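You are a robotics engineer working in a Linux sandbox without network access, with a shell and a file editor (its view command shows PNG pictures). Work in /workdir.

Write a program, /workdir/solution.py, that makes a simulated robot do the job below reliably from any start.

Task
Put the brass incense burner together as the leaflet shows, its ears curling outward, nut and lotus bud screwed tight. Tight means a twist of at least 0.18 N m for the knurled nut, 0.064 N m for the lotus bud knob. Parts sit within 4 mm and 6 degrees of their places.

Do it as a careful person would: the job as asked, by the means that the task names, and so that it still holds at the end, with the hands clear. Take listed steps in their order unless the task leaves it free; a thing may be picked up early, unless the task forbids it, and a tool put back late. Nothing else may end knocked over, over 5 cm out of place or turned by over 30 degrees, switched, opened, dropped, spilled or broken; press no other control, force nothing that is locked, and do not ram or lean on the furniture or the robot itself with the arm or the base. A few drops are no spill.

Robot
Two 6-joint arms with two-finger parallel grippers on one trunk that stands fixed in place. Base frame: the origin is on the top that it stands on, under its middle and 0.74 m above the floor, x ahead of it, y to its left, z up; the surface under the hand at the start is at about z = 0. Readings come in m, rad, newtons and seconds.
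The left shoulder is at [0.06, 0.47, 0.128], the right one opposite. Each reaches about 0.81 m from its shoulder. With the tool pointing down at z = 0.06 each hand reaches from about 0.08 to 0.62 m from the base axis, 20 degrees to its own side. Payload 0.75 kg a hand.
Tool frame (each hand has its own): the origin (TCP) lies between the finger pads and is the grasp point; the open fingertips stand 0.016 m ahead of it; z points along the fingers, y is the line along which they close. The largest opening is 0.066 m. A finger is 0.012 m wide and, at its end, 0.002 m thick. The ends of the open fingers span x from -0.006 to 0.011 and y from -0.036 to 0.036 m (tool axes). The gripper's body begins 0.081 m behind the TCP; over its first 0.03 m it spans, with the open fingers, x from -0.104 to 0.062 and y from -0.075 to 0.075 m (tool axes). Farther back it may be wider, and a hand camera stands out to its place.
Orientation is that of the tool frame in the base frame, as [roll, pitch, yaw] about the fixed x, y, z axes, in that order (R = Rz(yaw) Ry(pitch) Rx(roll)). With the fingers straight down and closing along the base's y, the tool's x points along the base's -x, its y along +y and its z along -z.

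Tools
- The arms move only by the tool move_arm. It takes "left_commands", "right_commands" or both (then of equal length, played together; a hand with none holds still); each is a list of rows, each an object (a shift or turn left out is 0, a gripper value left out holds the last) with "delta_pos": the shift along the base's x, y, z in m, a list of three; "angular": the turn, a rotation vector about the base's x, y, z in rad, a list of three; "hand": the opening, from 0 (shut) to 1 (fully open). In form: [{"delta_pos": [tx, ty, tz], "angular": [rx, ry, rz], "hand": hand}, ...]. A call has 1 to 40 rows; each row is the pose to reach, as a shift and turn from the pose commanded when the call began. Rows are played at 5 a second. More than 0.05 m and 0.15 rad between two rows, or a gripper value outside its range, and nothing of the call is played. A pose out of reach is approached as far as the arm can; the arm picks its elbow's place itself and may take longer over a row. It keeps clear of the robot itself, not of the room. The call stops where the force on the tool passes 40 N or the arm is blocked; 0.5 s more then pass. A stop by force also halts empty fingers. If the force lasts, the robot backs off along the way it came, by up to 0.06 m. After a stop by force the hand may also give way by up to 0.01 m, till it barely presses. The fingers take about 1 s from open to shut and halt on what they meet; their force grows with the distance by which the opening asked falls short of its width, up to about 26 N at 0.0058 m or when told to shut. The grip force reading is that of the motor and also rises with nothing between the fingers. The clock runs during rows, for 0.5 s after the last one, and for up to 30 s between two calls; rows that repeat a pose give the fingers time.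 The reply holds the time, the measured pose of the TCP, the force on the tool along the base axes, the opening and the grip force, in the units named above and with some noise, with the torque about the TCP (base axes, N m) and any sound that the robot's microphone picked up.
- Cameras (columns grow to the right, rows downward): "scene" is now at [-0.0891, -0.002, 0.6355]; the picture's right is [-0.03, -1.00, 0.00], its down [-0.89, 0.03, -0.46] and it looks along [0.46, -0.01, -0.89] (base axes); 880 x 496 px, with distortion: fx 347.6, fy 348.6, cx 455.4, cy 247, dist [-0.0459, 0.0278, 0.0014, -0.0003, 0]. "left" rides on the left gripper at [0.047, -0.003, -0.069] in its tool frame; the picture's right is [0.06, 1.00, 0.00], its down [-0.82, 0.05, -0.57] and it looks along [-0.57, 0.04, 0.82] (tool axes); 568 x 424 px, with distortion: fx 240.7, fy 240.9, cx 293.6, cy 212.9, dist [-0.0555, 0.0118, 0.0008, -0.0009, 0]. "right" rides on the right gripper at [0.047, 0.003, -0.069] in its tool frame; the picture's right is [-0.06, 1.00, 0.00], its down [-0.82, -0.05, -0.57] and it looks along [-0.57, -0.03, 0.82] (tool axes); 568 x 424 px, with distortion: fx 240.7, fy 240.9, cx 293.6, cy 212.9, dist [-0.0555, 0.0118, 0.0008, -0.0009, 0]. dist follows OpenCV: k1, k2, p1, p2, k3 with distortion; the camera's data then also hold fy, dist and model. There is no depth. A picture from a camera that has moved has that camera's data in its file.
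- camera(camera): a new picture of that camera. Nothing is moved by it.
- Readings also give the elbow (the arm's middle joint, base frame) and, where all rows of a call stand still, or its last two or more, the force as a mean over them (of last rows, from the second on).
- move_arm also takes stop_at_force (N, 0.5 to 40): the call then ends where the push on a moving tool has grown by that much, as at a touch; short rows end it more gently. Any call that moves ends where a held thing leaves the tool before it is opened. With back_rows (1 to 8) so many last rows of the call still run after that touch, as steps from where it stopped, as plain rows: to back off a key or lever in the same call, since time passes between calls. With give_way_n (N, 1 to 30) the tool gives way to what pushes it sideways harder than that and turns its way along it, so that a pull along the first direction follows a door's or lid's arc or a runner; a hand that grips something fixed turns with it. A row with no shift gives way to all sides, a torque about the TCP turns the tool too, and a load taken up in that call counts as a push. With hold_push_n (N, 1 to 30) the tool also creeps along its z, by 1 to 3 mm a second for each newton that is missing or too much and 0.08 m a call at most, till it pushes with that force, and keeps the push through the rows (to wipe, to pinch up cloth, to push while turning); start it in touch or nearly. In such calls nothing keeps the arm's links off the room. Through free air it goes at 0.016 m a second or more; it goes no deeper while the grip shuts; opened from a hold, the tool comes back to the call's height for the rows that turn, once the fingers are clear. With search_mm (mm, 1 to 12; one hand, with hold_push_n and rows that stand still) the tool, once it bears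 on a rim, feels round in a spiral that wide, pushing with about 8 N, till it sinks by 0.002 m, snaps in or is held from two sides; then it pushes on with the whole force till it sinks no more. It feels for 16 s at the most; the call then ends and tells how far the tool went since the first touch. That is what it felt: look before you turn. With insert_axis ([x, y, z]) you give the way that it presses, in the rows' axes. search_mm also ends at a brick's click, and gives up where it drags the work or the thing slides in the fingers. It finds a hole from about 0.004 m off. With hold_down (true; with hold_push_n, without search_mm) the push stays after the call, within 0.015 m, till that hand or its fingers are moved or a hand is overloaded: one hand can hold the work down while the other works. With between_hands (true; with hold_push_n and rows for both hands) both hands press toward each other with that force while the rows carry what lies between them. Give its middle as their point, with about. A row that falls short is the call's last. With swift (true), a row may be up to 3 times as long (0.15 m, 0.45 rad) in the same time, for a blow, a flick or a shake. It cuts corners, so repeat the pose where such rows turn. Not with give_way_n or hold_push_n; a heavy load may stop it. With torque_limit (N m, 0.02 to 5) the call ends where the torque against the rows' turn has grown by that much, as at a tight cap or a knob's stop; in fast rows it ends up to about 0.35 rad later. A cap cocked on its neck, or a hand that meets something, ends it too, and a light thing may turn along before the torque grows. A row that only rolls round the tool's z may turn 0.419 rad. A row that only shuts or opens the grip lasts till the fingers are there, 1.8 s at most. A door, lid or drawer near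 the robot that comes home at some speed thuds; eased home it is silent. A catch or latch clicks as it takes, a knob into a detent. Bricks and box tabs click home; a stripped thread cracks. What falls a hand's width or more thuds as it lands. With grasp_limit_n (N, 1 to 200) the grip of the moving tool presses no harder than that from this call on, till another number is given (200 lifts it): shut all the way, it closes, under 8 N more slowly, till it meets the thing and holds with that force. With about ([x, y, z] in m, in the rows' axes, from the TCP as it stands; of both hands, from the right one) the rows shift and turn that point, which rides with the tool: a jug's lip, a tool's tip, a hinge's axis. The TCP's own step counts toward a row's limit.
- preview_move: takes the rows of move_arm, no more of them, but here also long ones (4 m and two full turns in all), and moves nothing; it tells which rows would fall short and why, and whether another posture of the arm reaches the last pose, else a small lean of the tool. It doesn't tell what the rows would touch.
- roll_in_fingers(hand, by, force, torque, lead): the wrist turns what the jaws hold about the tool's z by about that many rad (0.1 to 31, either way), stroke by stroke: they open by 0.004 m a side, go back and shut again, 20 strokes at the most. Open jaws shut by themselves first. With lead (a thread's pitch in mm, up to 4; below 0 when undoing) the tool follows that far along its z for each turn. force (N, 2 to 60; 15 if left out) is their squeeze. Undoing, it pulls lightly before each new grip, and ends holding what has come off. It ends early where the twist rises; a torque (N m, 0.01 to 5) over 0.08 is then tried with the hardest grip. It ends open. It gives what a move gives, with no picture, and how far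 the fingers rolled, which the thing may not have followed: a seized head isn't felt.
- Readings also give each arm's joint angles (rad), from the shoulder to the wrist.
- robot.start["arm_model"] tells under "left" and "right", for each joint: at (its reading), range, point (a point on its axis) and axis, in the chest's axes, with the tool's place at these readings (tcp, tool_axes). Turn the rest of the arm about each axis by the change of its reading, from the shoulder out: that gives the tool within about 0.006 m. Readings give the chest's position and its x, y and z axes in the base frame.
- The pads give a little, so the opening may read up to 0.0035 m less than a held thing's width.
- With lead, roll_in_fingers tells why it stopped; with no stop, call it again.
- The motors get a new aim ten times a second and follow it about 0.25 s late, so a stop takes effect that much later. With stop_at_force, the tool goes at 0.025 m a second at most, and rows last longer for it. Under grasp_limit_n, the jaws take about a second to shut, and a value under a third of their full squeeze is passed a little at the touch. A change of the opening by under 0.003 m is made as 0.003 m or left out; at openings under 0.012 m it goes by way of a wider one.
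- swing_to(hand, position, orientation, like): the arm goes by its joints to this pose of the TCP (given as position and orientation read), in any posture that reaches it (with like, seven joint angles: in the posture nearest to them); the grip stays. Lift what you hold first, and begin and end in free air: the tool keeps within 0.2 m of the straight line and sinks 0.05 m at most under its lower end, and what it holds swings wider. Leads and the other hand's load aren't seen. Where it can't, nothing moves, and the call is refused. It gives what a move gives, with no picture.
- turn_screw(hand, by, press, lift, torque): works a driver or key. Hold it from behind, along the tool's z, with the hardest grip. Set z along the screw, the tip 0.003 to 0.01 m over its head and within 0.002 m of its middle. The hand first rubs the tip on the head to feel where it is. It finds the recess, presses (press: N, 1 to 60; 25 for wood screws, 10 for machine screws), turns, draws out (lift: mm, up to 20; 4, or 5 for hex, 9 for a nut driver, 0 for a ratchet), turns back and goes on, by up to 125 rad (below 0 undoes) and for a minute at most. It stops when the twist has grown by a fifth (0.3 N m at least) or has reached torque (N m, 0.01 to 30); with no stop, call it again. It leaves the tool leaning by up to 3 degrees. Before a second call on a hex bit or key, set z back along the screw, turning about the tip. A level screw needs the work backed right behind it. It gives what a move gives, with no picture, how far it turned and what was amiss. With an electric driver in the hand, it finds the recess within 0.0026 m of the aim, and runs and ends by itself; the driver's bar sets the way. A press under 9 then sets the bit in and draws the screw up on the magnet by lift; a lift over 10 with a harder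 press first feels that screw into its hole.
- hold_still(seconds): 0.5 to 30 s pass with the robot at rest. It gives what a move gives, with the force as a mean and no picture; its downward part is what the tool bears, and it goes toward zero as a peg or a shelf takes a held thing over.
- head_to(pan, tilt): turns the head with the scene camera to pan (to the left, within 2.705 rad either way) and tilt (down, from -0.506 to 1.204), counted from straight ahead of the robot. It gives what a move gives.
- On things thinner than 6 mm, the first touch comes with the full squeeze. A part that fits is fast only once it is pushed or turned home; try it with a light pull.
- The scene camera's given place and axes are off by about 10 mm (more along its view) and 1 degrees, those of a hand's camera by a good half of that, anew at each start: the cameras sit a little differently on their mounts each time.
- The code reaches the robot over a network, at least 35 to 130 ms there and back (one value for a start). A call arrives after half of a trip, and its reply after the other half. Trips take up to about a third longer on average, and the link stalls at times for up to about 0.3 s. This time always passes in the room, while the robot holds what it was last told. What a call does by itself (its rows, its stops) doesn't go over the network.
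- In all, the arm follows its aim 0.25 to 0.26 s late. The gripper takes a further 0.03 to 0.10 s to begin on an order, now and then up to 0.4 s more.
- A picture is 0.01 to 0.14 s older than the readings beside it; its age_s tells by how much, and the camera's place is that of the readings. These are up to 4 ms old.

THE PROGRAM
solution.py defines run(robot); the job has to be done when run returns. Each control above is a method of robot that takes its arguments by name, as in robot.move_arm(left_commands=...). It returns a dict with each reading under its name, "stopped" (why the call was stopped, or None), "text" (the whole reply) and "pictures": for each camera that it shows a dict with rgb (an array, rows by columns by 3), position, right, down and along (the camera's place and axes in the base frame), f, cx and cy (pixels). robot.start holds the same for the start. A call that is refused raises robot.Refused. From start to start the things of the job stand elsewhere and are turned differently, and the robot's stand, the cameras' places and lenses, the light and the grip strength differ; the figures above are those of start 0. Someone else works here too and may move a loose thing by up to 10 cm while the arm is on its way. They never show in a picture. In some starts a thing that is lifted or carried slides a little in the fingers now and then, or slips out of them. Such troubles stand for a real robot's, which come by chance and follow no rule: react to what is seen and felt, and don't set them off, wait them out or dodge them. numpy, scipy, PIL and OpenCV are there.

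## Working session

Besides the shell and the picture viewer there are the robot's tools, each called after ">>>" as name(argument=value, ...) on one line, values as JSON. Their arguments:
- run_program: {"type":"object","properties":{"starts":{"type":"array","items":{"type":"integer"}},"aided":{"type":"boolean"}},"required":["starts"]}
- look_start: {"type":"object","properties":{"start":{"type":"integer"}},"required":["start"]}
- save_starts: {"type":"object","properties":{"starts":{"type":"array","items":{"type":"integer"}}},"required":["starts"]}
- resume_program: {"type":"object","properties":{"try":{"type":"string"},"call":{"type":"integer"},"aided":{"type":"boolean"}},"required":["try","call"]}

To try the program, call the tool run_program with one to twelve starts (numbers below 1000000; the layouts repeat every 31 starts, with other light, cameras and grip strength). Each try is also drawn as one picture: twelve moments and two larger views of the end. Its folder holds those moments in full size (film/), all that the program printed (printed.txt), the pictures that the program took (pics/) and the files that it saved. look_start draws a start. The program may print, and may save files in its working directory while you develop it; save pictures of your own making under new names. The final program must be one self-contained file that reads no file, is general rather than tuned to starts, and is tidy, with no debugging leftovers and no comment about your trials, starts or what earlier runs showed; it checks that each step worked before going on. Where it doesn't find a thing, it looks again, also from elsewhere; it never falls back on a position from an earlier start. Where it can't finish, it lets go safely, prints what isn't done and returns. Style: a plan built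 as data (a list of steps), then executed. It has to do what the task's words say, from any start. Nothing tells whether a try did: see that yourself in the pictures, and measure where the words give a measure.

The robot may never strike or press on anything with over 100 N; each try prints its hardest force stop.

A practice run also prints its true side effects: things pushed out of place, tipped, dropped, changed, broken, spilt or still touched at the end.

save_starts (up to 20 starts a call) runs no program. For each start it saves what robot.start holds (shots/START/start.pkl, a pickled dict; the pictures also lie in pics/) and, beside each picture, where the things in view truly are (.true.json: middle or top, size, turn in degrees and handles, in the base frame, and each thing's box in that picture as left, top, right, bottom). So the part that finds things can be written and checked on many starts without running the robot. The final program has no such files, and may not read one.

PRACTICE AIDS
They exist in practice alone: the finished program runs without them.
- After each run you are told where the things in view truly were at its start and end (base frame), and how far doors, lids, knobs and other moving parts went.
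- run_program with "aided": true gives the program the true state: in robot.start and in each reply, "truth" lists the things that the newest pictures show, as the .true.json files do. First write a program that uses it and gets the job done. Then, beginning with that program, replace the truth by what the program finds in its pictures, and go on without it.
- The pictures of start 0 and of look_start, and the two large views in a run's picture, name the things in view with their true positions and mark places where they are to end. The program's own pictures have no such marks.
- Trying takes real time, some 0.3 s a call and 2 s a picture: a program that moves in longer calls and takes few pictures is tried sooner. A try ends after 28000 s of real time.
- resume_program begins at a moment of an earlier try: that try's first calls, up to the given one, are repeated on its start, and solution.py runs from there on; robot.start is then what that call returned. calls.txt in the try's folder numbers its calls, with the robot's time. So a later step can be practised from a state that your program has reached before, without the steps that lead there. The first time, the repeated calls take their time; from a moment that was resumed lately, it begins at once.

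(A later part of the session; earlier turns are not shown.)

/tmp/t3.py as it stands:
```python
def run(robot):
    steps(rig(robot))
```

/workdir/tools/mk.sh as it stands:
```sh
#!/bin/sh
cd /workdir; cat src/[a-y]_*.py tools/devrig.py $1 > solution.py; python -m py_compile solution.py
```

View /workdir/runs/028_start100/film.png

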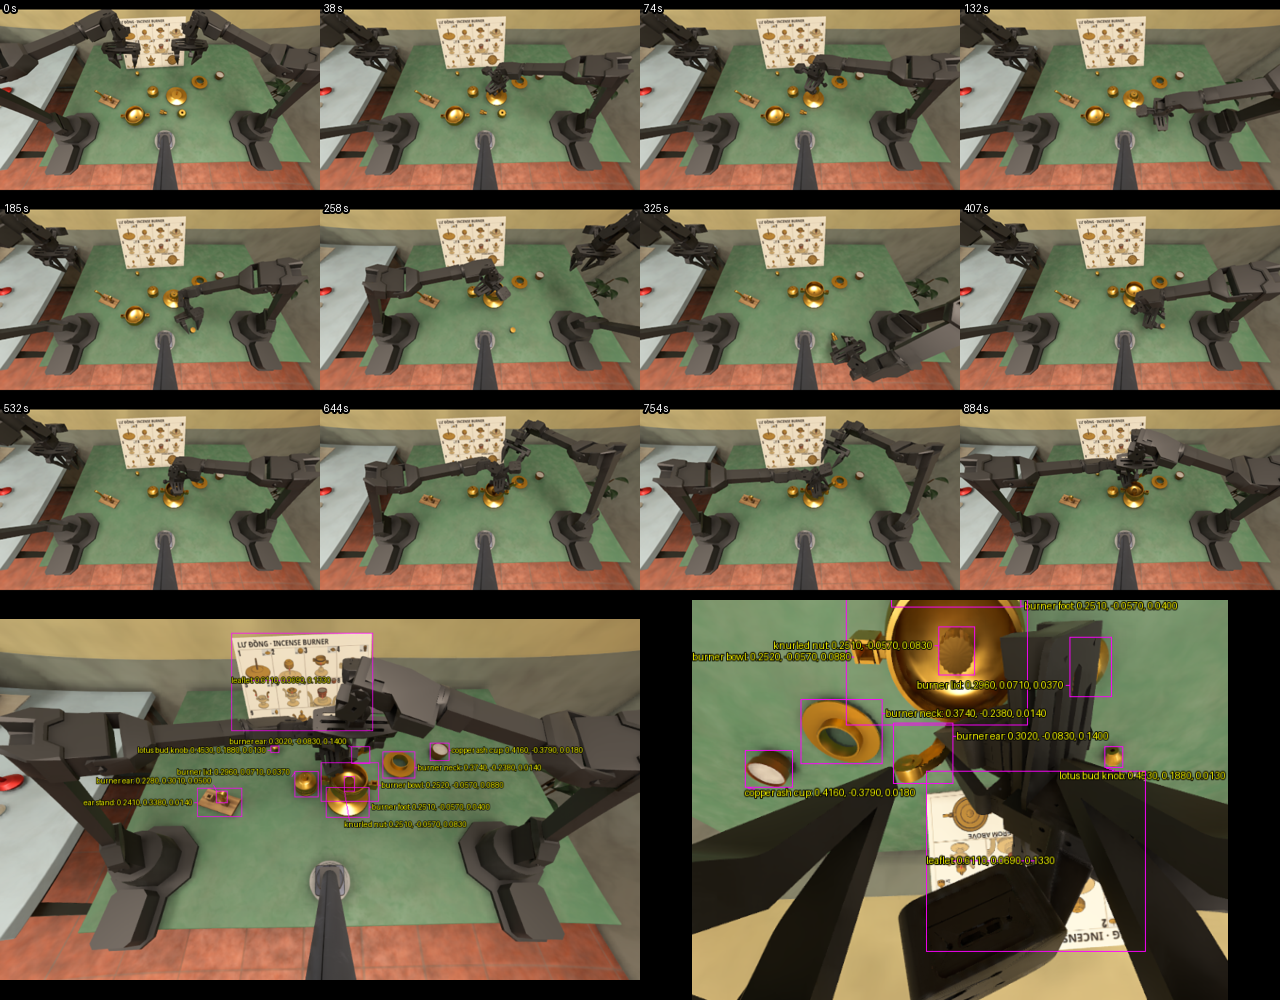

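```bash
cd /workdir; cat src/i_plan.py
```

```text
# ---------------------------------------------------------------- keeping clear, and choosing grips and ways

FINGER_POINTS = np.array([(x, side * y, z) for z, x0, x1, thick in ((15, -3, 9, 3), (-5, -10, 14, 8), (-30, -18, 20, 18), (-58, -27, 28, 28))
                          for x in (x0, x1) for y in (0, thick) for side in (1, -1)]) * MM
FINGER_SIDES = np.tile([[0, 0.5, 0], [0, -0.5, 0]], (len(FINGER_POINTS) // 2, 1))
HAND_POINTS = np.array([(x, y, -81) for x in (-35, 40) for y in (-75, -38, 0, 38, 75)]
                       + [(x, y, -111) for x in (-35, 40) for y in (-75, 75)] + [(0, -75, -81), (0, 75, -81)]
                       + [(x, y, z) for y in (-25, 25) for x, z in ((-70, -85), (-104, -85), (-115, -125), (58, -60), (62, -81),
                                                                   (62, -110), (40, -160), (-60, -160), (30, -210), (-30, -210))]) * MM
ROBOT_COLUMNS = np.array([(0, 0, 0.05, 0.06), *[(x, 0, 0.04, 0.8) for x in (0, -0.05, -0.1)],
                          *[(x, y, radius, top) for y in (-0.47, 0.47)
                            for x, radius, top in ((0.06, 0.112, 0.008), (0.06, 0.09, 0.1), (0.06, 0.065, 0.18), (-0.08, 0.08, 0.05))]])
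SPOTS = np.array([(x, y, 0) for x in np.arange(0.0, 0.5, 0.025) for y in np.arange(-0.45, 0.451, 0.025)])
BACK_OFF = 0.04
HOP_COST = 3.0
ELBOW_ROOM = 0.19
JOINT_STEP = np.array([0.06, 0.06, 0.07, 0.1, 0.1, 0.11])


def columns_of(shape):
    """Upright cylinders (x, y, radius, top) that cover a shape."""
    found = []
    for hull in shape.hulls:
        centre = (hull.min(0) + hull.max(0))[:2] / 2
        found.append((*centre, max(np.linalg.norm(hull[:, :2] - centre, axis=1).max(), 0.012), hull[:, 2].max()))
    kept = []
    for x, y, radius, top in sorted(found, key=lambda column: -column[2] - column[3]):
        if not any(np.hypot(x - a, y - b) + radius < r + 5 * MM and top < t + 3 * MM for a, b, r, t in kept):
            kept.append((x, y, radius, top))
    return np.array(kept)


def clearance(points, columns):
    """For each set of points, its least distance from the columns."""
    least = np.full(points.shape[:-2], np.inf)
    for x, y, radius, top in columns:
        distance = np.maximum(np.hypot(points[..., 0] - x, points[..., 1] - y) - radius, points[..., 2] - top)
        least = np.minimum(least, distance.min(-1))
    return least


def room_at(spots, columns):
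    return clearance(spots[:, None] - UP, columns)


def arm_clearance(arm, postures, opening, columns, touchable=()):
    """How far hand and forearm keep from table and columns; the fingers may go among the touchable ones."""
    links = arm.links(postures)
    hand = place(links[5], HAND_POINTS)
    tips = place(links[5], FINGER_POINTS + FINGER_SIDES * np.asarray(opening)[..., None, None])
    forearm = place(links[3], np.outer([0, -0.07, -0.14, -0.21, -0.28], UP))
    return np.min([clearance(hand, [*columns, *touchable]), hand[..., 2].min(-1) + 3 * MM, clearance(tips, columns) + 4 * MM,
                   3 * tips[..., 2].min(-1) + 8 * MM, clearance(forearm, [*columns, *touchable]) - 0.03], 0)


def arm_columns(arm):
    """Columns that cover a hand and its forearm where they are."""
    links = arm.links(arm.posture)
    hand = place(links[5], np.array([(0, 0, -10), (0, 0, -95), (-75, 0, -100), (45, 0, -85), (0, 0, -170)]) * MM)
    points = np.r_[hand, place(links[3], np.outer([0, -0.1, -0.2], UP))]
    radii = [0.04, 0.08, 0.045, 0.03, 0.06, 0.04, 0.04, 0.04]
    return [(x, y, radius, z + radius) for (x, y, z), radius in zip(points, radii)]


def tight_cost(room):
    return np.where(room < 3 * MM, np.inf, (np.maximum(0.03 - room, 0) / 0.012) ** 2 + 20 * ramp(room, 7 * MM, 4 * MM))


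def stretch_cost(q):
    """A nearly straight arm reads its own friction as a great force, and stops for it."""
    return (np.maximum(0.95 - q[..., 2], 0) / 0.12) ** 2


def posture_cost(q):
    margin = np.minimum(q - JOINT_LOW, JOINT_HIGH - q)
    cost = (np.maximum(1 - margin / [0.2, 0.2, 0.6, 0.5, 0.3, 0.4], 0) ** 2).sum(-1) + 0.03 * q[..., 5] ** 2 + 0.15 * q[..., 3] ** 2
    return np.where(margin.min(-1) < -0.02, np.inf, cost + stretch_cost(q) + 20 * ramp(margin.min(-1), 0.06, 0.02))


def backed_off(tools, distance=BACK_OFF):
    """Where the hand waits before it takes a thing, and after it has let go."""
    return shifted(tools, unit(UP - tools[..., :3, 2]) * distance)


def cheapest(index, costs, size):
    """The least cost for each value of the index."""
    out = np.full(size, np.inf)
    np.minimum.at(out, index, costs)
    return out


@dataclass
class Options:
    """Ways to hold a thing: in which of the poses asked, by which arm and grip, spun to which frame, at what cost."""
    state: np.ndarray
    hold: np.ndarray
    spin: np.ndarray
    frame: np.ndarray
    cost: np.ndarray


@dataclass
class Move:
    """One carry: who holds the thing how, its frame before and after, and whether that is its goal."""
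    arm: Arm
    grip: Grip
    start: np.ndarray
    end: np.ndarray
    final: bool
    cost: float


class Planner:
    """Chooses arm and grip and, where one grip cannot do it all, the places to set a thing down on the way."""

    def __init__(self, arms, thing, columns, burner, spots=SPOTS):
        self.arms, self.thing, self.columns, self.burner, self.spots = arms, thing, list(columns), list(burner), spots
        self.grips = thing.kind.grips + ([thing.grip] if thing.grip else [])
        self.holds = [(arm, grip) for arm in arms for grip in self.grips]

    def options(self, frames, lift=0.04, on_burner=False, upright=False):
        held = np.array([grip.frame for grip in self.grips])
        opening, extra = np.array([(grip.opening, grip.cost) for grip in self.grips]).T
        spun = frames[:, None] @ self.thing.kind.spins
        upward = np.einsum("sni,gij->sngj", spun[..., 2, :3], held[:, :3, :3])
        state, spin, grip = np.nonzero((upward[..., 2] < (-0.99 if upright else -0.5)) & (abs(upward[..., 1]) < 0.25))
        tools, found = spun[state, spin] @ held[grip], []
        obstacles = (self.columns, self.burner) if on_burner else (self.columns + self.burner, [])
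        for k, arm in enumerate(self.arms):
            postures = arm.backward(np.array([tools, backed_off(tools), shifted(tools, lift * UP)]))
            cost = posture_cost(postures).max(0) + extra[grip]
            ok = np.isfinite(cost)
            cost[ok] += tight_cost(arm_clearance(arm, postures[0, ok], opening[grip[ok]], *obstacles))
            ok = np.isfinite(cost)
            found.append((state[ok], k * len(held) + grip[ok], spin[ok], spun[state[ok], spin[ok]], cost[ok]))
        return Options(*map(np.concatenate, zip(*found)))

    def starts(self):
        """The ways to take the thing from where it is; those near a grip that failed cost more."""
        thing = self.thing
        if thing.grip:
            hold = (self.arms.index(thing.parent) + 1) * len(self.grips) - 1
            return Options(*np.array([[0], [hold], [0]]), thing.frame[None], np.zeros(1))
        starts = self.options(thing.frame[None], on_burner=thing.on_burner)
        for k, (hold, frame) in enumerate(zip(starts.hold, starts.frame)):
            arm, grip = self.holds[hold]
            starts.cost[k] += 3 * sum(arm is other and gap(frame @ grip.frame, tool)[1] < 0.3 for other, tool in thing.failed)
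        return starts

    def direct_costs(self, goals, lift):
        """For each goal on the burner, the cost of carrying the thing there in one grip."""
        starts, ends = self.starts(), self.options(goals, lift, on_burner=True)
        return cheapest(ends.state, ends.cost + cheapest(starts.hold, starts.cost, len(self.holds))[ends.hold], len(goals))

    def slide(self, goal):
        """The best way to draw the thing straight over the table to a goal, or as far toward it as one grip goes.
        It has to be pushed by the flat of a pad, or it would slip out sideways."""
        start, spins, shares = self.thing.frame, self.thing.kind.spins, np.linspace(0, 1, 9)
        frames, shift = between(start, goal, shares), (goal - start)[:3, 3]
        ways = self.options(frames, lift=0)
        costs = np.full((len(shares), len(self.holds), len(spins)), np.inf)
        costs[ways.state, ways.hold, ways.spin] = ways.cost + 30 * (ways.frame[:, :3, 0] @ unit(shift)) ** 2
        left = np.where(shares < 1, HOP_COST + 40 * (1 - shares) * np.linalg.norm(shift), 0)
        costs = np.maximum.accumulate(costs)[3:] + left[3:, None, None]
        stop, hold, spin = np.unravel_index(costs.argmin(), costs.shape)
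        return Move(*self.holds[hold], start @ spins[spin], frames[3 + stop] @ spins[spin], True, costs.min())

    def rests(self, *more_ways):
        """Poses on free spots of the table, and what each costs."""
        kind, spots = self.thing.kind, self.spots
        lies = np.array([pose(rotation=about(2, yaw)) @ rest for rest in (*kind.rests, *more_ways) for yaw in kind.yaws(rest, 8)])
        room = room_at(spots, self.columns + self.burner) - np.linalg.norm(place(lies, kind.shape.corners)[..., :2], axis=2).max()
        cost = tight_cost(room - 6 * MM) + abs(spots[:, 1]) + 10 * np.maximum(0.08 - room, 0)
        if self.burner:
            cost += 60 * np.maximum(ELBOW_ROOM - np.linalg.norm(spots[:, :2] - self.burner[0][:2], axis=1), 0)
        best = np.argsort(cost + 4 * abs(spots[:, 1]))[:min(np.isfinite(cost).sum(), 1500 // len(lies))]
        return (pose(spots[best])[:, None] @ lies).reshape(-1, 4, 4), np.repeat(cost[best], len(lies))

    def choose(self, goals, costs, **manner):
        """The first move on the cheapest way to one of the goals."""
        starts, ends = self.starts(), self.options(goals, **manner)
        hold, frame, cost = ends.hold, ends.frame, ends.cost + costs[ends.state]
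        onward = cheapest(hold, cost, len(self.holds))
        if not (starts.cost + onward[starts.hold] < 1.5 * HOP_COST).any():
            frames, spot_costs = self.rests()
            rests = self.options(frames)
            retaken = rests.cost + np.array([np.inf if grip is self.thing.grip else 0 for _, grip in self.holds])[rests.hold]
            for _ in range(3):
                further = cheapest(rests.state, retaken + onward[rests.hold], len(frames)) + spot_costs + HOP_COST
                via = rests.cost + further[rests.state]
                onward = np.minimum(onward, cheapest(rests.hold, via, len(self.holds)))
            hold, frame, cost = np.r_[hold, rests.hold], np.r_[frame, rests.frame], np.r_[cost, via]
        total = starts.cost + onward[starts.hold]
        if not np.isfinite(total).any():
            raise Trouble(f"no way to bring the {self.thing.name} to its place")
        first = total.argmin()
        last = np.where(hold == starts.hold[first], cost, np.inf).argmin()
        return Move(*self.holds[starts.hold[first]], starts.frame[first], frame[last], last < len(ends.hold), total[first])


def route(arm, goal, opening, columns):
    """True postures that take the arm, and what it holds, to a pose past all columns."""
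    def raised(frame, height):
        return np.clip(arm.backward(shifted(frame, max(height - frame[2, 3], 0) * UP)), JOINT_LOW + 0.05, JOINT_HIGH - 0.05)

    start, best = arm.frame, (np.inf, None)
    load = place(arm.load.local, arm.load.shape.corners[::3]) if arm.load else np.zeros((1, 3))
    for height in (0, 0.1, 0.13, 0.16, 0.19, 0.22, 0.26, 0.3, 0.34):
        first, last = raised(start, height), raised(goal, height)
        middle = (first + last) / 2
        drawn_in = arm.backward(tool_at(arm.shoulder * [1, 1, 0] + [0.28 * np.cos(middle[0]), 0.28 * np.sin(middle[0]), height],
                                        middle[0] - middle[5]))
        for corners in ([first, last], [first, middle + [0, -0.25, 0.3, 0, -0.05, 0], last], [first, drawn_in, last]):
            corners = [arm.posture, *corners, arm.backward(goal)]
            postures = np.concatenate([np.linspace(a, b, int((abs(b - a) / JOINT_STEP).max()) + 2)[1:]
                                       for a, b in zip(corners, corners[1:]) if abs(b - a).max() > 0.005] or [corners[-1:]])
            carried = place(arm.forward(postures), load)
            room = np.min([arm_clearance(arm, postures, opening, columns), clearance(carried, columns), carried[..., 2].min(-1)], 0)
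            cost = 3 * height + (0.05 + (np.maximum(0.03 - room, 0) / 0.012) ** 3 + 0.2 * stretch_cost(postures)).sum()
            if cost < best[0] and within_limits(postures):
                best = cost, postures
    if best[1] is None:
        raise Trouble(f"the {arm.side} arm finds no way there")
    return best[1]
```

```bash
cd /workdir; awk '{printf "%s:%s:%s ", $1,$2,substr($4,1,4)}' runs/028_start100/calls.txt | fold -w 230 | tail -22; ls runs/028_start100/pics | grep png | tail -22 | tr '\n' ' '; sh tools/mk.sh /tmp/t3.py
```

```text
274:447.1:move 275:448.1:move 276:449.1:move 277:450.1:move 278:451.3:move 279:452.9:move 280:455.1:move 281:455.9:swin 282:457.2:move 283:460.6:move 284:460.7:came 285:462.9:move 286:466.3:move 287:467.2:swin 288:468.4:move 289:4
71.9:move 290:472.0:came 291:474.0:move 292:475.0:move 293:476.0:move 294:477.6:move 295:481.0:move 296:481.8:swin 297:483.0:move 298:486.4:move 299:486.5:came 300:489.0:move 301:492.4:move 302:493.2:swin 303:494.4:move 304:497.8:
move 305:497.9:came 306:500.5:move 307:503.9:move 308:504.8:swin 309:506.0:move 310:509.4:move 311:509.5:came 312:512.1:move 313:515.5:move 314:516.3:swin 315:517.5:move 316:520.9:move 317:521.0:came 318:523.0:move 319:524.0:move 
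320:525.6:move 321:529.6:move 322:530.4:swin 323:531.7:move 324:535.1:move 325:535.2:came 326:537.5:move 327:541.3:move 328:542.1:swin 329:543.0:swin 330:544.2:move 331:546.2:move 332:546.3:came 333:548.4:move 334:550.0:move 335:5
57.2:move 336:558.0:swin 337:558.8:swin 338:560.0:move 339:560.9:move 340:560.9:came 341:562.7:move 342:564.3:move 343:570.5:move 344:571.3:swin 345:572.1:swin 346:573.3:move 347:574.9:move 348:578.7:move 349:578.8:came 350:579.4:
came 351:579.9:came 352:580.3:came 353:585.4:move 354:590.4:move 355:590.5:came 356:592.2:move 357:592.3:came 358:593.8:move 359:593.9:came 360:595.4:move 361:595.5:came 362:596.7:move 363:597.7:move 364:598.7:move 365:600.1:move 
366:601.2:move 367:603.8:move 368:603.9:came 369:606.1:move 370:608.7:move 371:608.8:came 372:611.0:move 373:613.6:move 374:613.7:came 375:616.0:move 376:618.5:move 377:618.6:came 378:619.4:came 379:628.6:move 380:628.7:came 381:6
31.3:move 382:632.3:move 383:641.1:move 384:641.9:move 385:642.0:came 386:642.8:came 387:644.4:move 388:645.4:move 389:646.4:move 390:647.4:move 391:647.5:came 392:648.3:came 393:649.7:move 394:650.7:move 395:651.7:move 396:652.7:
move 397:654.0:move 398:655.2:move 399:656.4:move 400:657.4:move 401:658.4:move 402:659.4:move 403:660.4:move 404:661.4:move 405:661.5:came 406:662.2:came 407:663.9:move 408:664.9:move 409:666.1:move 410:667.5:move 411:668.8:move 
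412:669.8:move 413:669.9:came 414:670.6:came 415:672.1:move 416:673.1:move 417:674.1:move 418:675.1:move 419:676.3:move 420:677.5:move 421:678.8:move 422:680.0:move 423:681.2:move 424:682.2:move 425:683.2:move 426:683.3:came 427:6
84.1:came 428:685.6:move 429:686.6:move 430:687.9:move 431:689.1:move 432:690.1:move 433:691.1:move 434:692.1:move 435:692.2:came 436:693.0:came 437:694.7:move 438:695.9:move 439:697.0:move 440:698.0:move 441:699.0:move 442:700.1:
move 443:700.2:came 444:701.1:came 445:702.8:move 446:704.2:move 447:705.3:move 448:706.5:move 449:707.9:move 450:708.9:move 451:709.9:move 452:710.9:move 453:711.9:move 454:712.0:came 455:712.8:came 456:714.4:move 457:715.6:move 
458:717.0:move 459:718.2:move 460:719.2:move 461:719.3:came 462:720.1:came 463:721.8:move 464:723.0:move 465:724.3:move 466:725.5:move 467:727.1:move 468:728.5:move 469:729.5:move 470:730.5:move 471:731.5:move 472:731.6:came 473:7
32.5:came 474:734.2:move 475:735.4:move 476:736.5:move 477:737.7:move 478:739.1:move 479:740.1:move 480:741.1:move 481:741.2:came 482:742.3:came 483:743.8:move 484:745.0:move 485:746.2:move 486:747.4:move 487:748.4:move 488:749.5:
move 489:750.5:move 490:751.5:move 491:751.6:came 492:752.5:came 493:754.1:move 494:755.1:move 495:756.4:move 496:757.6:move 497:759.0:move 498:760.0:move 499:761.0:move 500:761.1:came 501:762.0:came 502:763.5:move 503:764.9:move 
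504:766.4:move 505:767.5:move 506:768.6:move 507:769.6:move 508:770.6:move 509:770.7:came 510:771.7:came 511:773.3:move 512:774.5:move 513:775.7:move 514:776.9:move 515:777.9:move 516:779.0:move 517:780.0:move 518:780.1:came 519:7
81.1:came 520:782.9:move 521:784.1:move 522:785.3:move 523:786.5:move 524:787.5:move 525:787.6:came 526:788.5:came 527:790.0:move 528:791.1:move 529:792.3:move 530:793.5:move 531:794.5:move 532:795.5:move 533:796.5:move 534:797.5:
move 535:798.5:move 536:798.6:came 537:799.6:came 538:801.2:move 539:802.2:move 540:803.5:move 541:804.7:move 542:805.9:move 543:807.1:move 544:808.1:move 545:809.1:move 546:810.2:move 547:811.2:move 548:811.3:came 549:812.1:came 
550:813.6:move 551:814.8:move 552:816.0:move 553:817.2:move 554:818.2:move 555:820.6:move 556:821.5:swin 557:822.5:move 558:823.5:move 559:825.9:move 560:826.8:swin 561:833.6:move 562:840.2:move 563:840.3:came 564:840.8:came 565:8
41.4:came 566:848.9:move 567:850.0:move 568:850.8:move 569:851.9:move 570:852.7:move 571:853.8:move 572:854.6:move 573:855.7:move 574:856.5:move 575:857.6:move 576:858.4:move 577:859.5:move 578:860.4:move 579:861.5:move 580:862.3:
move 581:863.4:move 582:864.2:move 583:865.3:move 584:866.1:move 585:867.3:move 586:868.1:move 587:869.2:move 588:870.0:move 589:871.1:move 590:871.9:move 591:873.0:move 592:873.9:move 593:875.1:move 594:875.9:move 595:877.0:move 
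596:877.8:move 597:878.9:move 598:879.8:move 599:880.9:move 600:881.7:move 601:882.8:move 602:883.6:move 505_right.png 515_left.png 516_right.png 524_left.png 525_right.png 534_left.png 535_right.png 544_left.png 545_right.png 553_left.png 554_right.png 562_left.png 563_right.png 569_left.png 570_right.png 581_left.png 582_right.png 593_left.png 594_right.png 609_right.png 610_right.png 611_right.png 
```

>>> run_program(starts=[100,106], aided=true)

```text
start 100: the program ran to its end; ended at 944 s after 679 calls; force stops 0; side effects: burner ear1 is still touched; picture: runs/029_start100/film.png
truly, at the start (base frame, m): burner foot middle [0.269, -0.076, 0.04], turned 8.0 degrees; burner stem middle [0.147, -0.098, 0.018], turned 164.0 degrees; burner bowl middle [0.134, 0.162, 0.028], turned 91.0 degrees; burner ear middle [0.225, 0.307, 0.05], turned -114.0 degrees; burner ear middle [0.258, 0.377, 0.05], turned 66.0 degrees; burner neck middle [0.374, -0.238, 0.014], turned -22.0 degrees; copper ash cup middle [0.416, -0.379, 0.018], turned -169.0 degrees; burner lid middle [0.296, 0.071, 0.037], turned 97.0 degrees; knurled nut middle [0.158, 0.007, 0.013], turned -107.0 degrees; lotus bud knob middle [0.453, 0.188, 0.013], turned -154.0 degrees; ear stand middle [0.242, 0.342, 0.014], turned -114.0 degrees; leaflet middle [0.611, 0.069, 0.133], turned -87.0 degrees
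truly, at the end (base frame, m): burner foot middle [0.252, -0.059, 0.04], turned 5.0 degrees; burner bowl middle [0.253, -0.059, 0.088], turned 136.0 degrees; burner ear middle [0.229, 0.31, 0.05], turned -108.0 degrees; burner ear middle [0.292, 0.368, 0.246], turned -49.0 degrees; burner neck middle [0.374, -0.238, 0.014], turned -22.0 degrees; copper ash cup middle [0.416, -0.379, 0.018], turned -169.0 degrees; burner lid middle [0.296, 0.071, 0.037], turned 97.0 degrees; knurled nut middle [0.252, -0.059, 0.083], turned 135.0 degrees; lotus bud knob middle [0.453, 0.188, 0.013], turned -154.0 degrees; ear stand middle [0.242, 0.347, 0.014], turned -108.0 degrees
to bring the first ear to its place ['_run_module_as_main', '_run_code', '<module>', 'run', 'steps', 'perform']
[679 944s] FINISH FAILED Traceback (most recent call last):
  File "solution.py", line 2287, in steps
    try: w.missing.clear(); w.perform(Work.finish, None); REC.camera(camera='scene')
                            ~~~~~~~~~^^^^^^^^^^^^^^^^^^^
  File "solution.py", line 2127, in perform
    raise Trouble(str(trouble))
<run_path>.Trouble: no way to bring the first ear to its place

start 106: the program ran to its end; ended at 985 s after 632 calls; force stops 0; side effects: none; picture: runs/029_start106/film.png
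truly, at the start (base frame, m): burner foot middle [0.281, -0.042, 0.04], turned -86.0 degrees; burner stem middle [0.222, -0.199, 0.018], turned -9.0 degrees; burner bowl middle [0.073, 0.171, 0.028], turned -117.0 degrees; burner ear middle [0.258, 0.198, 0.05], turned -80.0 degrees; burner ear middle [0.246, 0.275, 0.05], turned 100.0 degrees; burner neck middle [0.279, -0.347, 0.014], turned -105.0 degrees; copper ash cup middle [0.122, -0.03, 0.018], turned -130.0 degrees; burner lid middle [0.392, 0.203, 0.037], turned -42.0 degrees; knurled nut middle [0.298, -0.195, 0.013], turned 104.0 degrees; lotus bud knob middle [0.279, 0.126, 0.013], turned -74.0 degrees; ear stand middle [0.252, 0.237, 0.014], turned -80.0 degrees; leaflet middle [0.567, -0.136, 0.133], turned -76.0 degrees
truly, at the end (base frame, m): burner foot middle [0.285, -0.051, 0.04], turned -95.0 degrees; burner bowl middle [0.285, -0.051, 0.088], turned -53.0 degrees; burner ear middle [0.236, 0.017, 0.122], turned 127.0 degrees; burner ear middle [0.335, -0.118, 0.122], turned -53.0 degrees; burner neck middle [0.286, -0.05, 0.123], turned -57.0 degrees; burner lid middle [0.287, -0.049, 0.156], turned -148.0 degrees; lotus bud knob middle [0.287, -0.049, 0.203], turned -27.0 degrees; ear stand middle [0.253, 0.238, 0.014], turned -80.0 degrees; leaflet middle [0.567, -0.136, 0.133], turned -76.0 degrees
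                                                                                                                                                                                                                                                                                                                                                                                                                                                                                           
[623 971s] BACK OUT
```

```bash
cd /workdir; cat tools/ev.sh tools/log.sh; sh tools/ev.sh 029_start100 60; grep -n "SOCKETS\|mark\|WATCHER" runs/029_start100/printed.txt | cut -c1-200
```

```text
#!/bin/sh
for d in /workdir/runs/$1*; do echo "=== $d"; grep -E "TROUBLE|DROP|HOLLOW.*True|UNSEEN|LOSE|JUMP|!!|CRASH|GIVEN|ALL DONE" $d/printed.txt | grep -v "torque grew" | sed 's/(the readings are.*one//; s/; the commanded pose is now the measured one//; s/  */ /g' | cut -c1-150 | head -${2:-14}; done
#!/bin/sh
# log.sh run from to [grep -v pattern]
awk -v a=$2 -v b=$3 '/^\[[0-9]+ /{n=substr($1,2)+0} n>=a&&n<=b' $(ls -d /workdir/runs/$1* | head -1)/printed.txt | grep -v "${4:-^$}" | sed 's/  */ /g; s/\[ /[/g' | cut -c1-190
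=== /workdir/runs/029_start100
[24 40s] JUMP foot [0.269, -0.076, 0.04] [0.251, -0.055, 0.04] tilt 0
[42 63s] !! move_arm stopped in row 5 (right hand): the held thing left the tool []
[43 64s] TROUBLE the right arm was stopped: stopped in row 5 (right hand): the held thing left the tool ['<lambda>', 'fit_in', 'travel', 'follow']
[47 68s] LOSE stem back_out
[47 68s] TROUBLE the stem is not where it was ['steps', 'perform', 'back_out', 'lose']
[103 156s] !! move_arm stopped in row 10 (right hand): the held thing left the tool []
[104 157s] TROUBLE the right arm was stopped: stopped in row 10 (right hand): the held thing left the tool ['clear_away', 'carry', 'set_down', 'travel
[108 161s] LOSE nut back_out
[108 161s] TROUBLE the nut is not where it was ['steps', 'perform', 'back_out', 'lose']
[484 696s] TROUBLE the first ear does not go in ['put_on', 'carry', '<lambda>', 'fit_in']
[498 727s] LOSE foot fit_in
[498 727s] TROUBLE the foot is not where it was ['<lambda>', 'fit_in', 'lose']
[512 757s] TROUBLE no way to bring the first ear to its place ['steps', 'perform', 'put_in_socket', 'put_on', 'carry', 'choose']
[522 768s] TROUBLE no way to bring the first ear to its place ['steps', 'perform', 'put_in_socket', 'put_on', 'carry', 'choose']
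[532 779s] TROUBLE no way to bring the first ear to its place ['steps', 'perform', 'put_in_socket', 'put_on', 'carry', 'choose']
[542 790s] TROUBLE no way to bring the first ear to its place ['steps', 'perform', 'put_in_socket', 'put_on', 'carry', 'choose']
[552 801s] TROUBLE no way to bring the first ear to its place ['steps', 'perform', 'put_in_socket', 'put_on', 'carry', 'choose']
[562 812s] TROUBLE no way to bring the first ear to its place ['steps', 'perform', 'put_in_socket', 'put_on', 'carry', 'choose']
[572 822s] TROUBLE no way to bring the first ear to its place ['steps', 'perform', 'put_in_socket', 'put_on', 'carry', 'choose']
[582 834s] TROUBLE no way to bring the first ear to its place ['steps', 'perform', 'put_in_socket', 'put_on', 'carry', 'choose']
[582 834s] TROUBLE no way to bring the first ear to its place ['_run_module_as_main', '_run_code', '<module>', 'run', 'steps', 'perform']
[582 834s] GIVEN UP
[589 847s] TROUBLE no way to bring the first ear to its place ['run', 'steps', 'perform', 'finish', 'empty_hands', 'choose']
[599 858s] TROUBLE no way to bring the first ear to its place ['run', 'steps', 'perform', 'finish', 'empty_hands', 'choose']
[609 869s] TROUBLE no way to bring the first ear to its place ['run', 'steps', 'perform', 'finish', 'empty_hands', 'choose']
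[619 880s] TROUBLE no way to bring the first ear to its place ['run', 'steps', 'perform', 'finish', 'empty_hands', 'choose']
[629 890s] TROUBLE no way to bring the first ear to its place ['run', 'steps', 'perform', 'finish', 'empty_hands', 'choose']
[639 901s] TROUBLE no way to bring the first ear to its place ['run', 'steps', 'perform', 'finish', 'empty_hands', 'choose']
[649 912s] TROUBLE no way to bring the first ear to its place ['run', 'steps', 'perform', 'finish', 'empty_hands', 'choose']
[659 922s] TROUBLE no way to bring the first ear to its place ['run', 'steps', 'perform', 'finish', 'empty_hands', 'choose']
[669 933s] TROUBLE no way to bring the first ear to its place ['run', 'steps', 'perform', 'finish', 'empty_hands', 'choose']
[679 944s] TROUBLE no way to bring the first ear to its place ['run', 'steps', 'perform', 'finish', 'empty_hands', 'choose']
[679 944s] TROUBLE no way to bring the first ear to its place ['_run_module_as_main', '_run_code', '<module>', 'run', 'steps', 'perform']
1:[0 0s] == mark begin parts
25:[14 25s] == mark set_out foot
39:[29 45s] == mark put_on_bare_foot stem
52:[41 60s] == mark in stem
72:[64 93s] == mark in stem
87:[88 124s] == mark clear_away nut
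145:[163 259s] == mark clear_away bud
146:[163 259s] == mark put_on bowl
159:[177 289s] == mark in bowl
178:[196 318s] == mark screw nut
191:[209 337s] == mark in nut
249:[277 453s] == mark tighten nut
264:[296 478s] == mark put_in_socket first ear
265:[296 478s] SOCKETS from 136.6
270:[300 480s] SOCKETS to 136.4 135.0
284:[322 509s] == mark in first ear
289:[329 529s] WATCHER [   0.  -197.7   96.9]
399:[491 705s] SOCKETS from 137.1
404:[496 716s] SOCKETS to 136.9 136.0
405:[496 716s] == mark in first ear
414:[508 752s] SOCKETS from 134.9
419:[512 757s] SOCKETS to 136.3 136.0
422:[518 766s] SOCKETS from 136.3
427:[522 768s] SOCKETS to 136.4 136.0
430:[528 777s] SOCKETS from 136.4
435:[532 779s] SOCKETS to 136.4 136.0
438:[538 788s] SOCKETS from 136.4
443:[542 790s] SOCKETS to 136.4 136.0
446:[548 799s] SOCKETS from 136.4
451:[552 801s] SOCKETS to 136.4 136.0
454:[558 810s] SOCKETS from 136.4
459:[562 812s] SOCKETS to 136.4 136.0
462:[568 821s] SOCKETS from 136.4
467:[572 822s] SOCKETS to 136.4 136.0
470:[578 832s] SOCKETS from 136.4
475:[582 834s] SOCKETS to 136.4 136.0
```

```bash
cd /workdir; python - <<'E'
import cv2,numpy as np,glob
fs=sorted(glob.glob('runs/028_start100/pics/*.png'))
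fs=[f for f in fs if 345<=int(f.split('/')[-1][:3])<=420]
print([f.split('/')[-1] for f in fs])
ims=[cv2.resize(cv2.imread(f),(426,318)) for f in fs]
for im,f in zip(ims,fs): cv2.putText(im,f.split('/')[-1],(5,20),0,.6,(255,255,255),2)
while len(ims)%4: ims.append(ims[0]*0)
cv2.imwrite('/tmp/o.png',np.vstack([np.hstack(ims[i:i+4]) for i in range(0,len(ims),4)]))
E
```

```text
['348_right.png', '354_right.png', '363_right.png', '370_right.png', '379_right.png', '388_right.png', '389_right.png', '390_right.png', '391_scene.png', '394_left.png', '396_left.png', '398_left.png', '400_left.png', '407_left.png', '410_left.png', '414_left.png', '417_left.png', '418_left.png', '420_left.png']
```

```bash
cd /workdir; sh tools/log.sh 029_start100 296 385 | head -80; sh tools/log.sh 029_start100 484 512; cat tools/ovl.py
```

```text
[296 478s] == mark put_in_socket first ear
[296 478s] SOCKETS from 136.6
[298 480s] fit r bowl q 0.63 n 289 s 3 [2.1 -0.3 -2.2] [0.1 0.2 -0.4]
[298 480s] bowl err [0.9 3.3 0.3] tilt 0
[300 480s] fit r bowl q 0.64 n 285 s 1 [0.2 -0.1 -0.5] [0.3 0.1 0.1]
[300 480s] bowl err [1.1 3.4 0.3] tilt 0
[300 480s] SOCKETS to 136.4 135.0
[301 480s] TAKE first ear left pitch 30 cost 5.0 final
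[304 491s] fit l stand q 0.49 n 147 s 7 [-8.5 7. -0.8] [-0.4 -0.4 -0.8]
[304 491s] fit l first ear q 0.48 n 195 s 2 [-0.4 -0.7 0.2] [-1.5 -0.7 0.5]
[304 491s] stand err [-5.7 4. 0.1] tilt 0 | first ear err [-6.5 4.8 0.4] tilt 1
[306 493s] fit l first ear q 0.48 n 219 s 14 [-1.7 -0.4 0.4] [-0.7 1.2 3.7]
[306 493s] first ear err [-7.4 5.3 0.4] tilt 1
[308 494s] fit l first ear q 0.52 n 215 s 12 [-1. -0.2 0.6] [-0.7 0.7 3.2]
[308 494s] first ear err [-7.7 5.2 0.4] tilt 1
[313 499s] fit l first ear q 0.45 n 238 s 22 [-1.5 -1.3 0.6] [-0.6 1. 4.4]
[313 499s] first ear err [-8.9 4. 0.4] tilt 1
[318 505s] gripped width 7.6 off [-0.8 1.2 2. ]
[322 509s] fit l first ear q 0.40 n 266 s 13 [-1.2 1.1 -0.6] [-4.9 0.5 4.4]
[322 509s] first ear err [-8. 4.2 0.5] tilt 4
[322 509s] == mark in first ear
[322 509s] FIT IN first ear
[324 518s] fit l first ear q 0.43 n 260 s 14 [-1.7 0.2 1.1] [-0.2 -1.9 -2.4]
[324 518s] fit l bowl q 0.61 n 350 s 3 [2.8 -0.3 2.6] [0.4 0.2 0.3]
[324 518s] first ear err [0.9 4.4 1.5] tilt 3 | bowl err [2. 2.4 0.4] tilt 0
[329 529s] WATCHER [0. -197.7 96.9]
[330 529s] fit l bowl q 0.58 n 221 s 0 [-0.7 0.5 0.9] [0.1 0.3 -0.2]
[330 529s] bowl err [2. 2.5 0.4] tilt 0
[331 529s] fit r bowl q 0.49 n 274 s 9 [5. 2.7 4.5] [0.8 0. 0.8]
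[331 529s] fit r first ear q 0.41 n 118 s 11 [5. -2.3 -2.5] [-8.4 0.4 -2.4]
[331 529s] bowl err [3.2 2.7 0.3] tilt 0 | first ear err [4.8 3.2 0.4] tilt 34
[334 534s] fit l bowl q 0.02 n 213 s 0 [0.3 0.4 -0.5] [-0.1 -0.1 0. ]
[334 534s] bowl err [3.2 2.7 0.3] tilt 0
[335 534s] fit r bowl q 0.44 n 264 s 2 [0.3 0.8 -0.4] [0.1 0.1 0.6]
[335 534s] fit r first ear q 0.38 n 68 s 12 [2.4 3. -5.8] [-3.9 4.2 -0.3]
[335 534s] bowl err [3.3 2.9 0.3] tilt 0 | first ear err [5.2 3.1 -0.4] tilt 3
[340 541s] lower from 25.6 to -8.0: at 20.6 side [1. -0.8] F [-1.2 0.2 5.2]
[346 546s] fit l bowl q 0.52 n 213 s 1 [-1.5 -0.4 1.3] [-0.2 -0. -0.1]
[346 546s] bowl err [3.2 3. 0.3] tilt 0
[347 546s] fit r bowl q 0.49 n 238 s 1 [0.1 0.5 -0.3] [0.1 -0.1 0.3]
[347 546s] fit r first ear q 0.37 n 78 s 1 [-0.1 0.6 -0.6] [0.5 -1.2 0.2]
[347 546s] bowl err [3.4 3.1 0.3] tilt 0 | first ear err [5.8 4.5 0.1] tilt 6
[353 555s] lower from 25.6 to -8.0: at 19.6 side [-0. -0.6] F [-1.5 -3.2 4.8]
[356 557s] fit l bowl q 0.53 n 215 s 0 [0.6 0.1 0.6] [-0.1 0.1 0. ]
[356 557s] bowl err [3.5 3.1 0.3] tilt 0
[357 557s] fit r bowl q 0.45 n 276 s 2 [-0. 0.2 -0.6] [-0.3 0. 0.4]
[357 557s] fit r first ear q 0.36 n 77 s 7 [-0.1 -0.3 -0.2] [-3. 3.2 -0.2]
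[357 557s] bowl err [3.5 3.2 0.3] tilt 0 | first ear err [5.7 3.5 -0.5] tilt 5
[360 562s] lower from 25.6 to -8.0: at 19.8 side [0.3 -1.5] F [-1.6 -1.5 5.5]
[366 567s] fit l bowl q 0.43 n 210 s 1 [-0.2 -1.1 0.4] [-0.4 -0.2 -0. ]
[366 567s] bowl err [3.5 3.1 0.3] tilt 0
[367 567s] fit r bowl q 0.46 n 266 s 1 [-0.1 0.2 -0.2] [0. 0. 0.3]
[367 567s] fit r first ear q 0.29 n 79 s 5 [0.7 0.9 -0.4] [-2.4 2.7 0. ]
[367 567s] bowl err [3.6 3.2 0.3] tilt 0 | first ear err [6.3 4.1 -0.2] tilt 7
[370 572s] lower from 25.6 to -8.0: at 19.7 side [-0.6 -0.7] F [0. -5.2 5.1]
[376 578s] fit l bowl q 0.56 n 214 s 0 [-0.1 -0.5 0.8] [0.2 0.1 -0. ]
[376 578s] bowl err [3.6 3.1 0.3] tilt 0
[377 578s] fit r bowl q 0.46 n 256 s 1 [-0. 0.2 -0.1] [0.1 -0.1 0.2]
[377 578s] fit r first ear q 0.34 n 73 s 3 [0.9 0.9 -0. ] [-2. 2. -0.1]
[377 578s] bowl err [3.6 3.2 0.3] tilt 0 | first ear err [6.1 4.5 -1. ] tilt 7
[380 583s] lower from 25.6 to -8.0: at 19.7 side [-0.7 -0. ] F [-1.7 -1.7 5.8]
[384 586s] fit l bowl q 0.52 n 216 s 0 [0. -0.2 0.5] [0.1 0.1 -0. ]
[384 586s] bowl err [3.6 3.2 0.3] tilt 0
[385 586s] fit r bowl q 0.46 n 247 s 1 [0. 0. -0.1] [-0. -0. 0.2]
[385 586s] fit r first ear q 0.31 n 76 s 5 [2. 1.3 -0.1] [-1.9 2.6 0.4]
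[385 586s] bowl err [3.7 3.2 0.3] tilt 0 | first ear err [6.5 4.2 -0.3] tilt 8
[484 696s] TROUBLE the first ear does not go in ['put_on', 'carry', '<lambda>', 'fit_in']
[484 696s] BACK OUT
[491 705s] SOCKETS from 137.1
[494 716s] fit r bowl q 0.64 n 315 s 2 [-1.3 -1.7 -1.6] [-0.2 -0. -0.4]
[494 716s] bowl err [4. 3.6 0.2] tilt 0
[496 716s] fit r bowl q 0.63 n 314 s 0 [-0.1 -0.3 0.7] [0.1 -0.2 -0.1]
[496 716s] bowl err [4. 3.6 0.2] tilt 0
[496 716s] SOCKETS to 136.9 136.0
[496 716s] == mark in first ear
[496 716s] FIT IN first ear
[498 727s] fit l first ear q 0.12 n 231 s 64 [3.3 6.3 -0. ] [1.6 -0.4 4.3]
[498 727s] fit l bowl q 0.35 n 386 s 103 [-6.5 -4.1 9.5] [3.7 -2.9 -0.3]
[498 727s] first ear err [5. 3.4 3. ] tilt 17 | bowl err [7. 12.6 -4.8] tilt 6
[498 727s] LOSE foot fit_in
[498 727s] TROUBLE the foot is not where it was ['<lambda>', 'fit_in', 'lose']
[498 727s] BACK OUT
[508 752s] found True foot err [2.1 1.1 -0. ] tilt 0
[508 752s] SOCKETS from 134.9
[510 757s] fit r bowl q 0.65 n 275 s 0 [2.9 -1.3 -2.9] [-0.7 0.2 1.2]
[510 757s] bowl err [2.4 1.8 0.1] tilt 0
[512 757s] fit r bowl q 0.64 n 265 s 0 [-0.2 -0.6 1. ] [-0.2 0.1 -0.1]
[512 757s] bowl err [2.4 2. 0.1] tilt 0
[512 757s] SOCKETS to 136.3 136.0
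[512 757s] TROUBLE no way to bring the first ear to its place ['steps', 'perform', 'put_in_socket', 'put_on', 'carry', 'choose']
[512 757s] BACK OUT
# ovl.py run call:name[:e] ... -> /tmp/o.png ; overlay of the fit (or expected) on the picture
import sys; sys.path.insert(0,'/workdir/tools')
from lib import *
D=load(sys.argv[1]); ims=[]
size=int(sys.argv[2])
for a in sys.argv[3:]:
    c,name,*e=a.split(':'); c=int(c)
    N=[n for n in D['notes'] if n['call']==c and name in n['name']][0]
    v=View(pic_of(D["log"][c][2]),N["cam"],screen=sum((fingers(w).at(t) for w,t in N.get("hands",[])),fingers(N["width"]).at(N["tool"])))
    shape=KINDS[N['name'].split()[-1]].shape
    oth=[KINDS[k.split()[-1]].shape.at(f) for k,f in N['world'].items() if k!=N['name']]
    f=Fit(v,shape,N['expected'],N['prior'],sum(oth[1:],oth[0])); f.frame=N['expected'] if e else N['frame']
    ims.append(draw(v,dots(f),zoom=size,pad=25,text=a+' q%.2f'%N['q']))
H=max(i.shape[0] for i in ims); W=max(i.shape[1] for i in ims)
ims=[np.pad(i,((0,H-i.shape[0]),(0,W-i.shape[1]),(0,0))) for i in ims]
per=max(1,1500//W)
while len(ims)%per and len(ims)>per: ims.append(0*ims[0])
im=np.vstack([np.hstack(ims[i:i+per]) for i in range(0,len(ims),per)])
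cv2.imwrite('/tmp/o.png',im[...,::-1])
```

```bash
cd /workdir/tools; OMP_NUM_THREADS=1 python ovl.py 029_start100 360 322:ear 324:ear 331:ear 335:ear 347:ear 357:ear 367:ear 385:ear 346:bowl 347:bowl 498:ear 498:bowl
```

```text
(no output)
```

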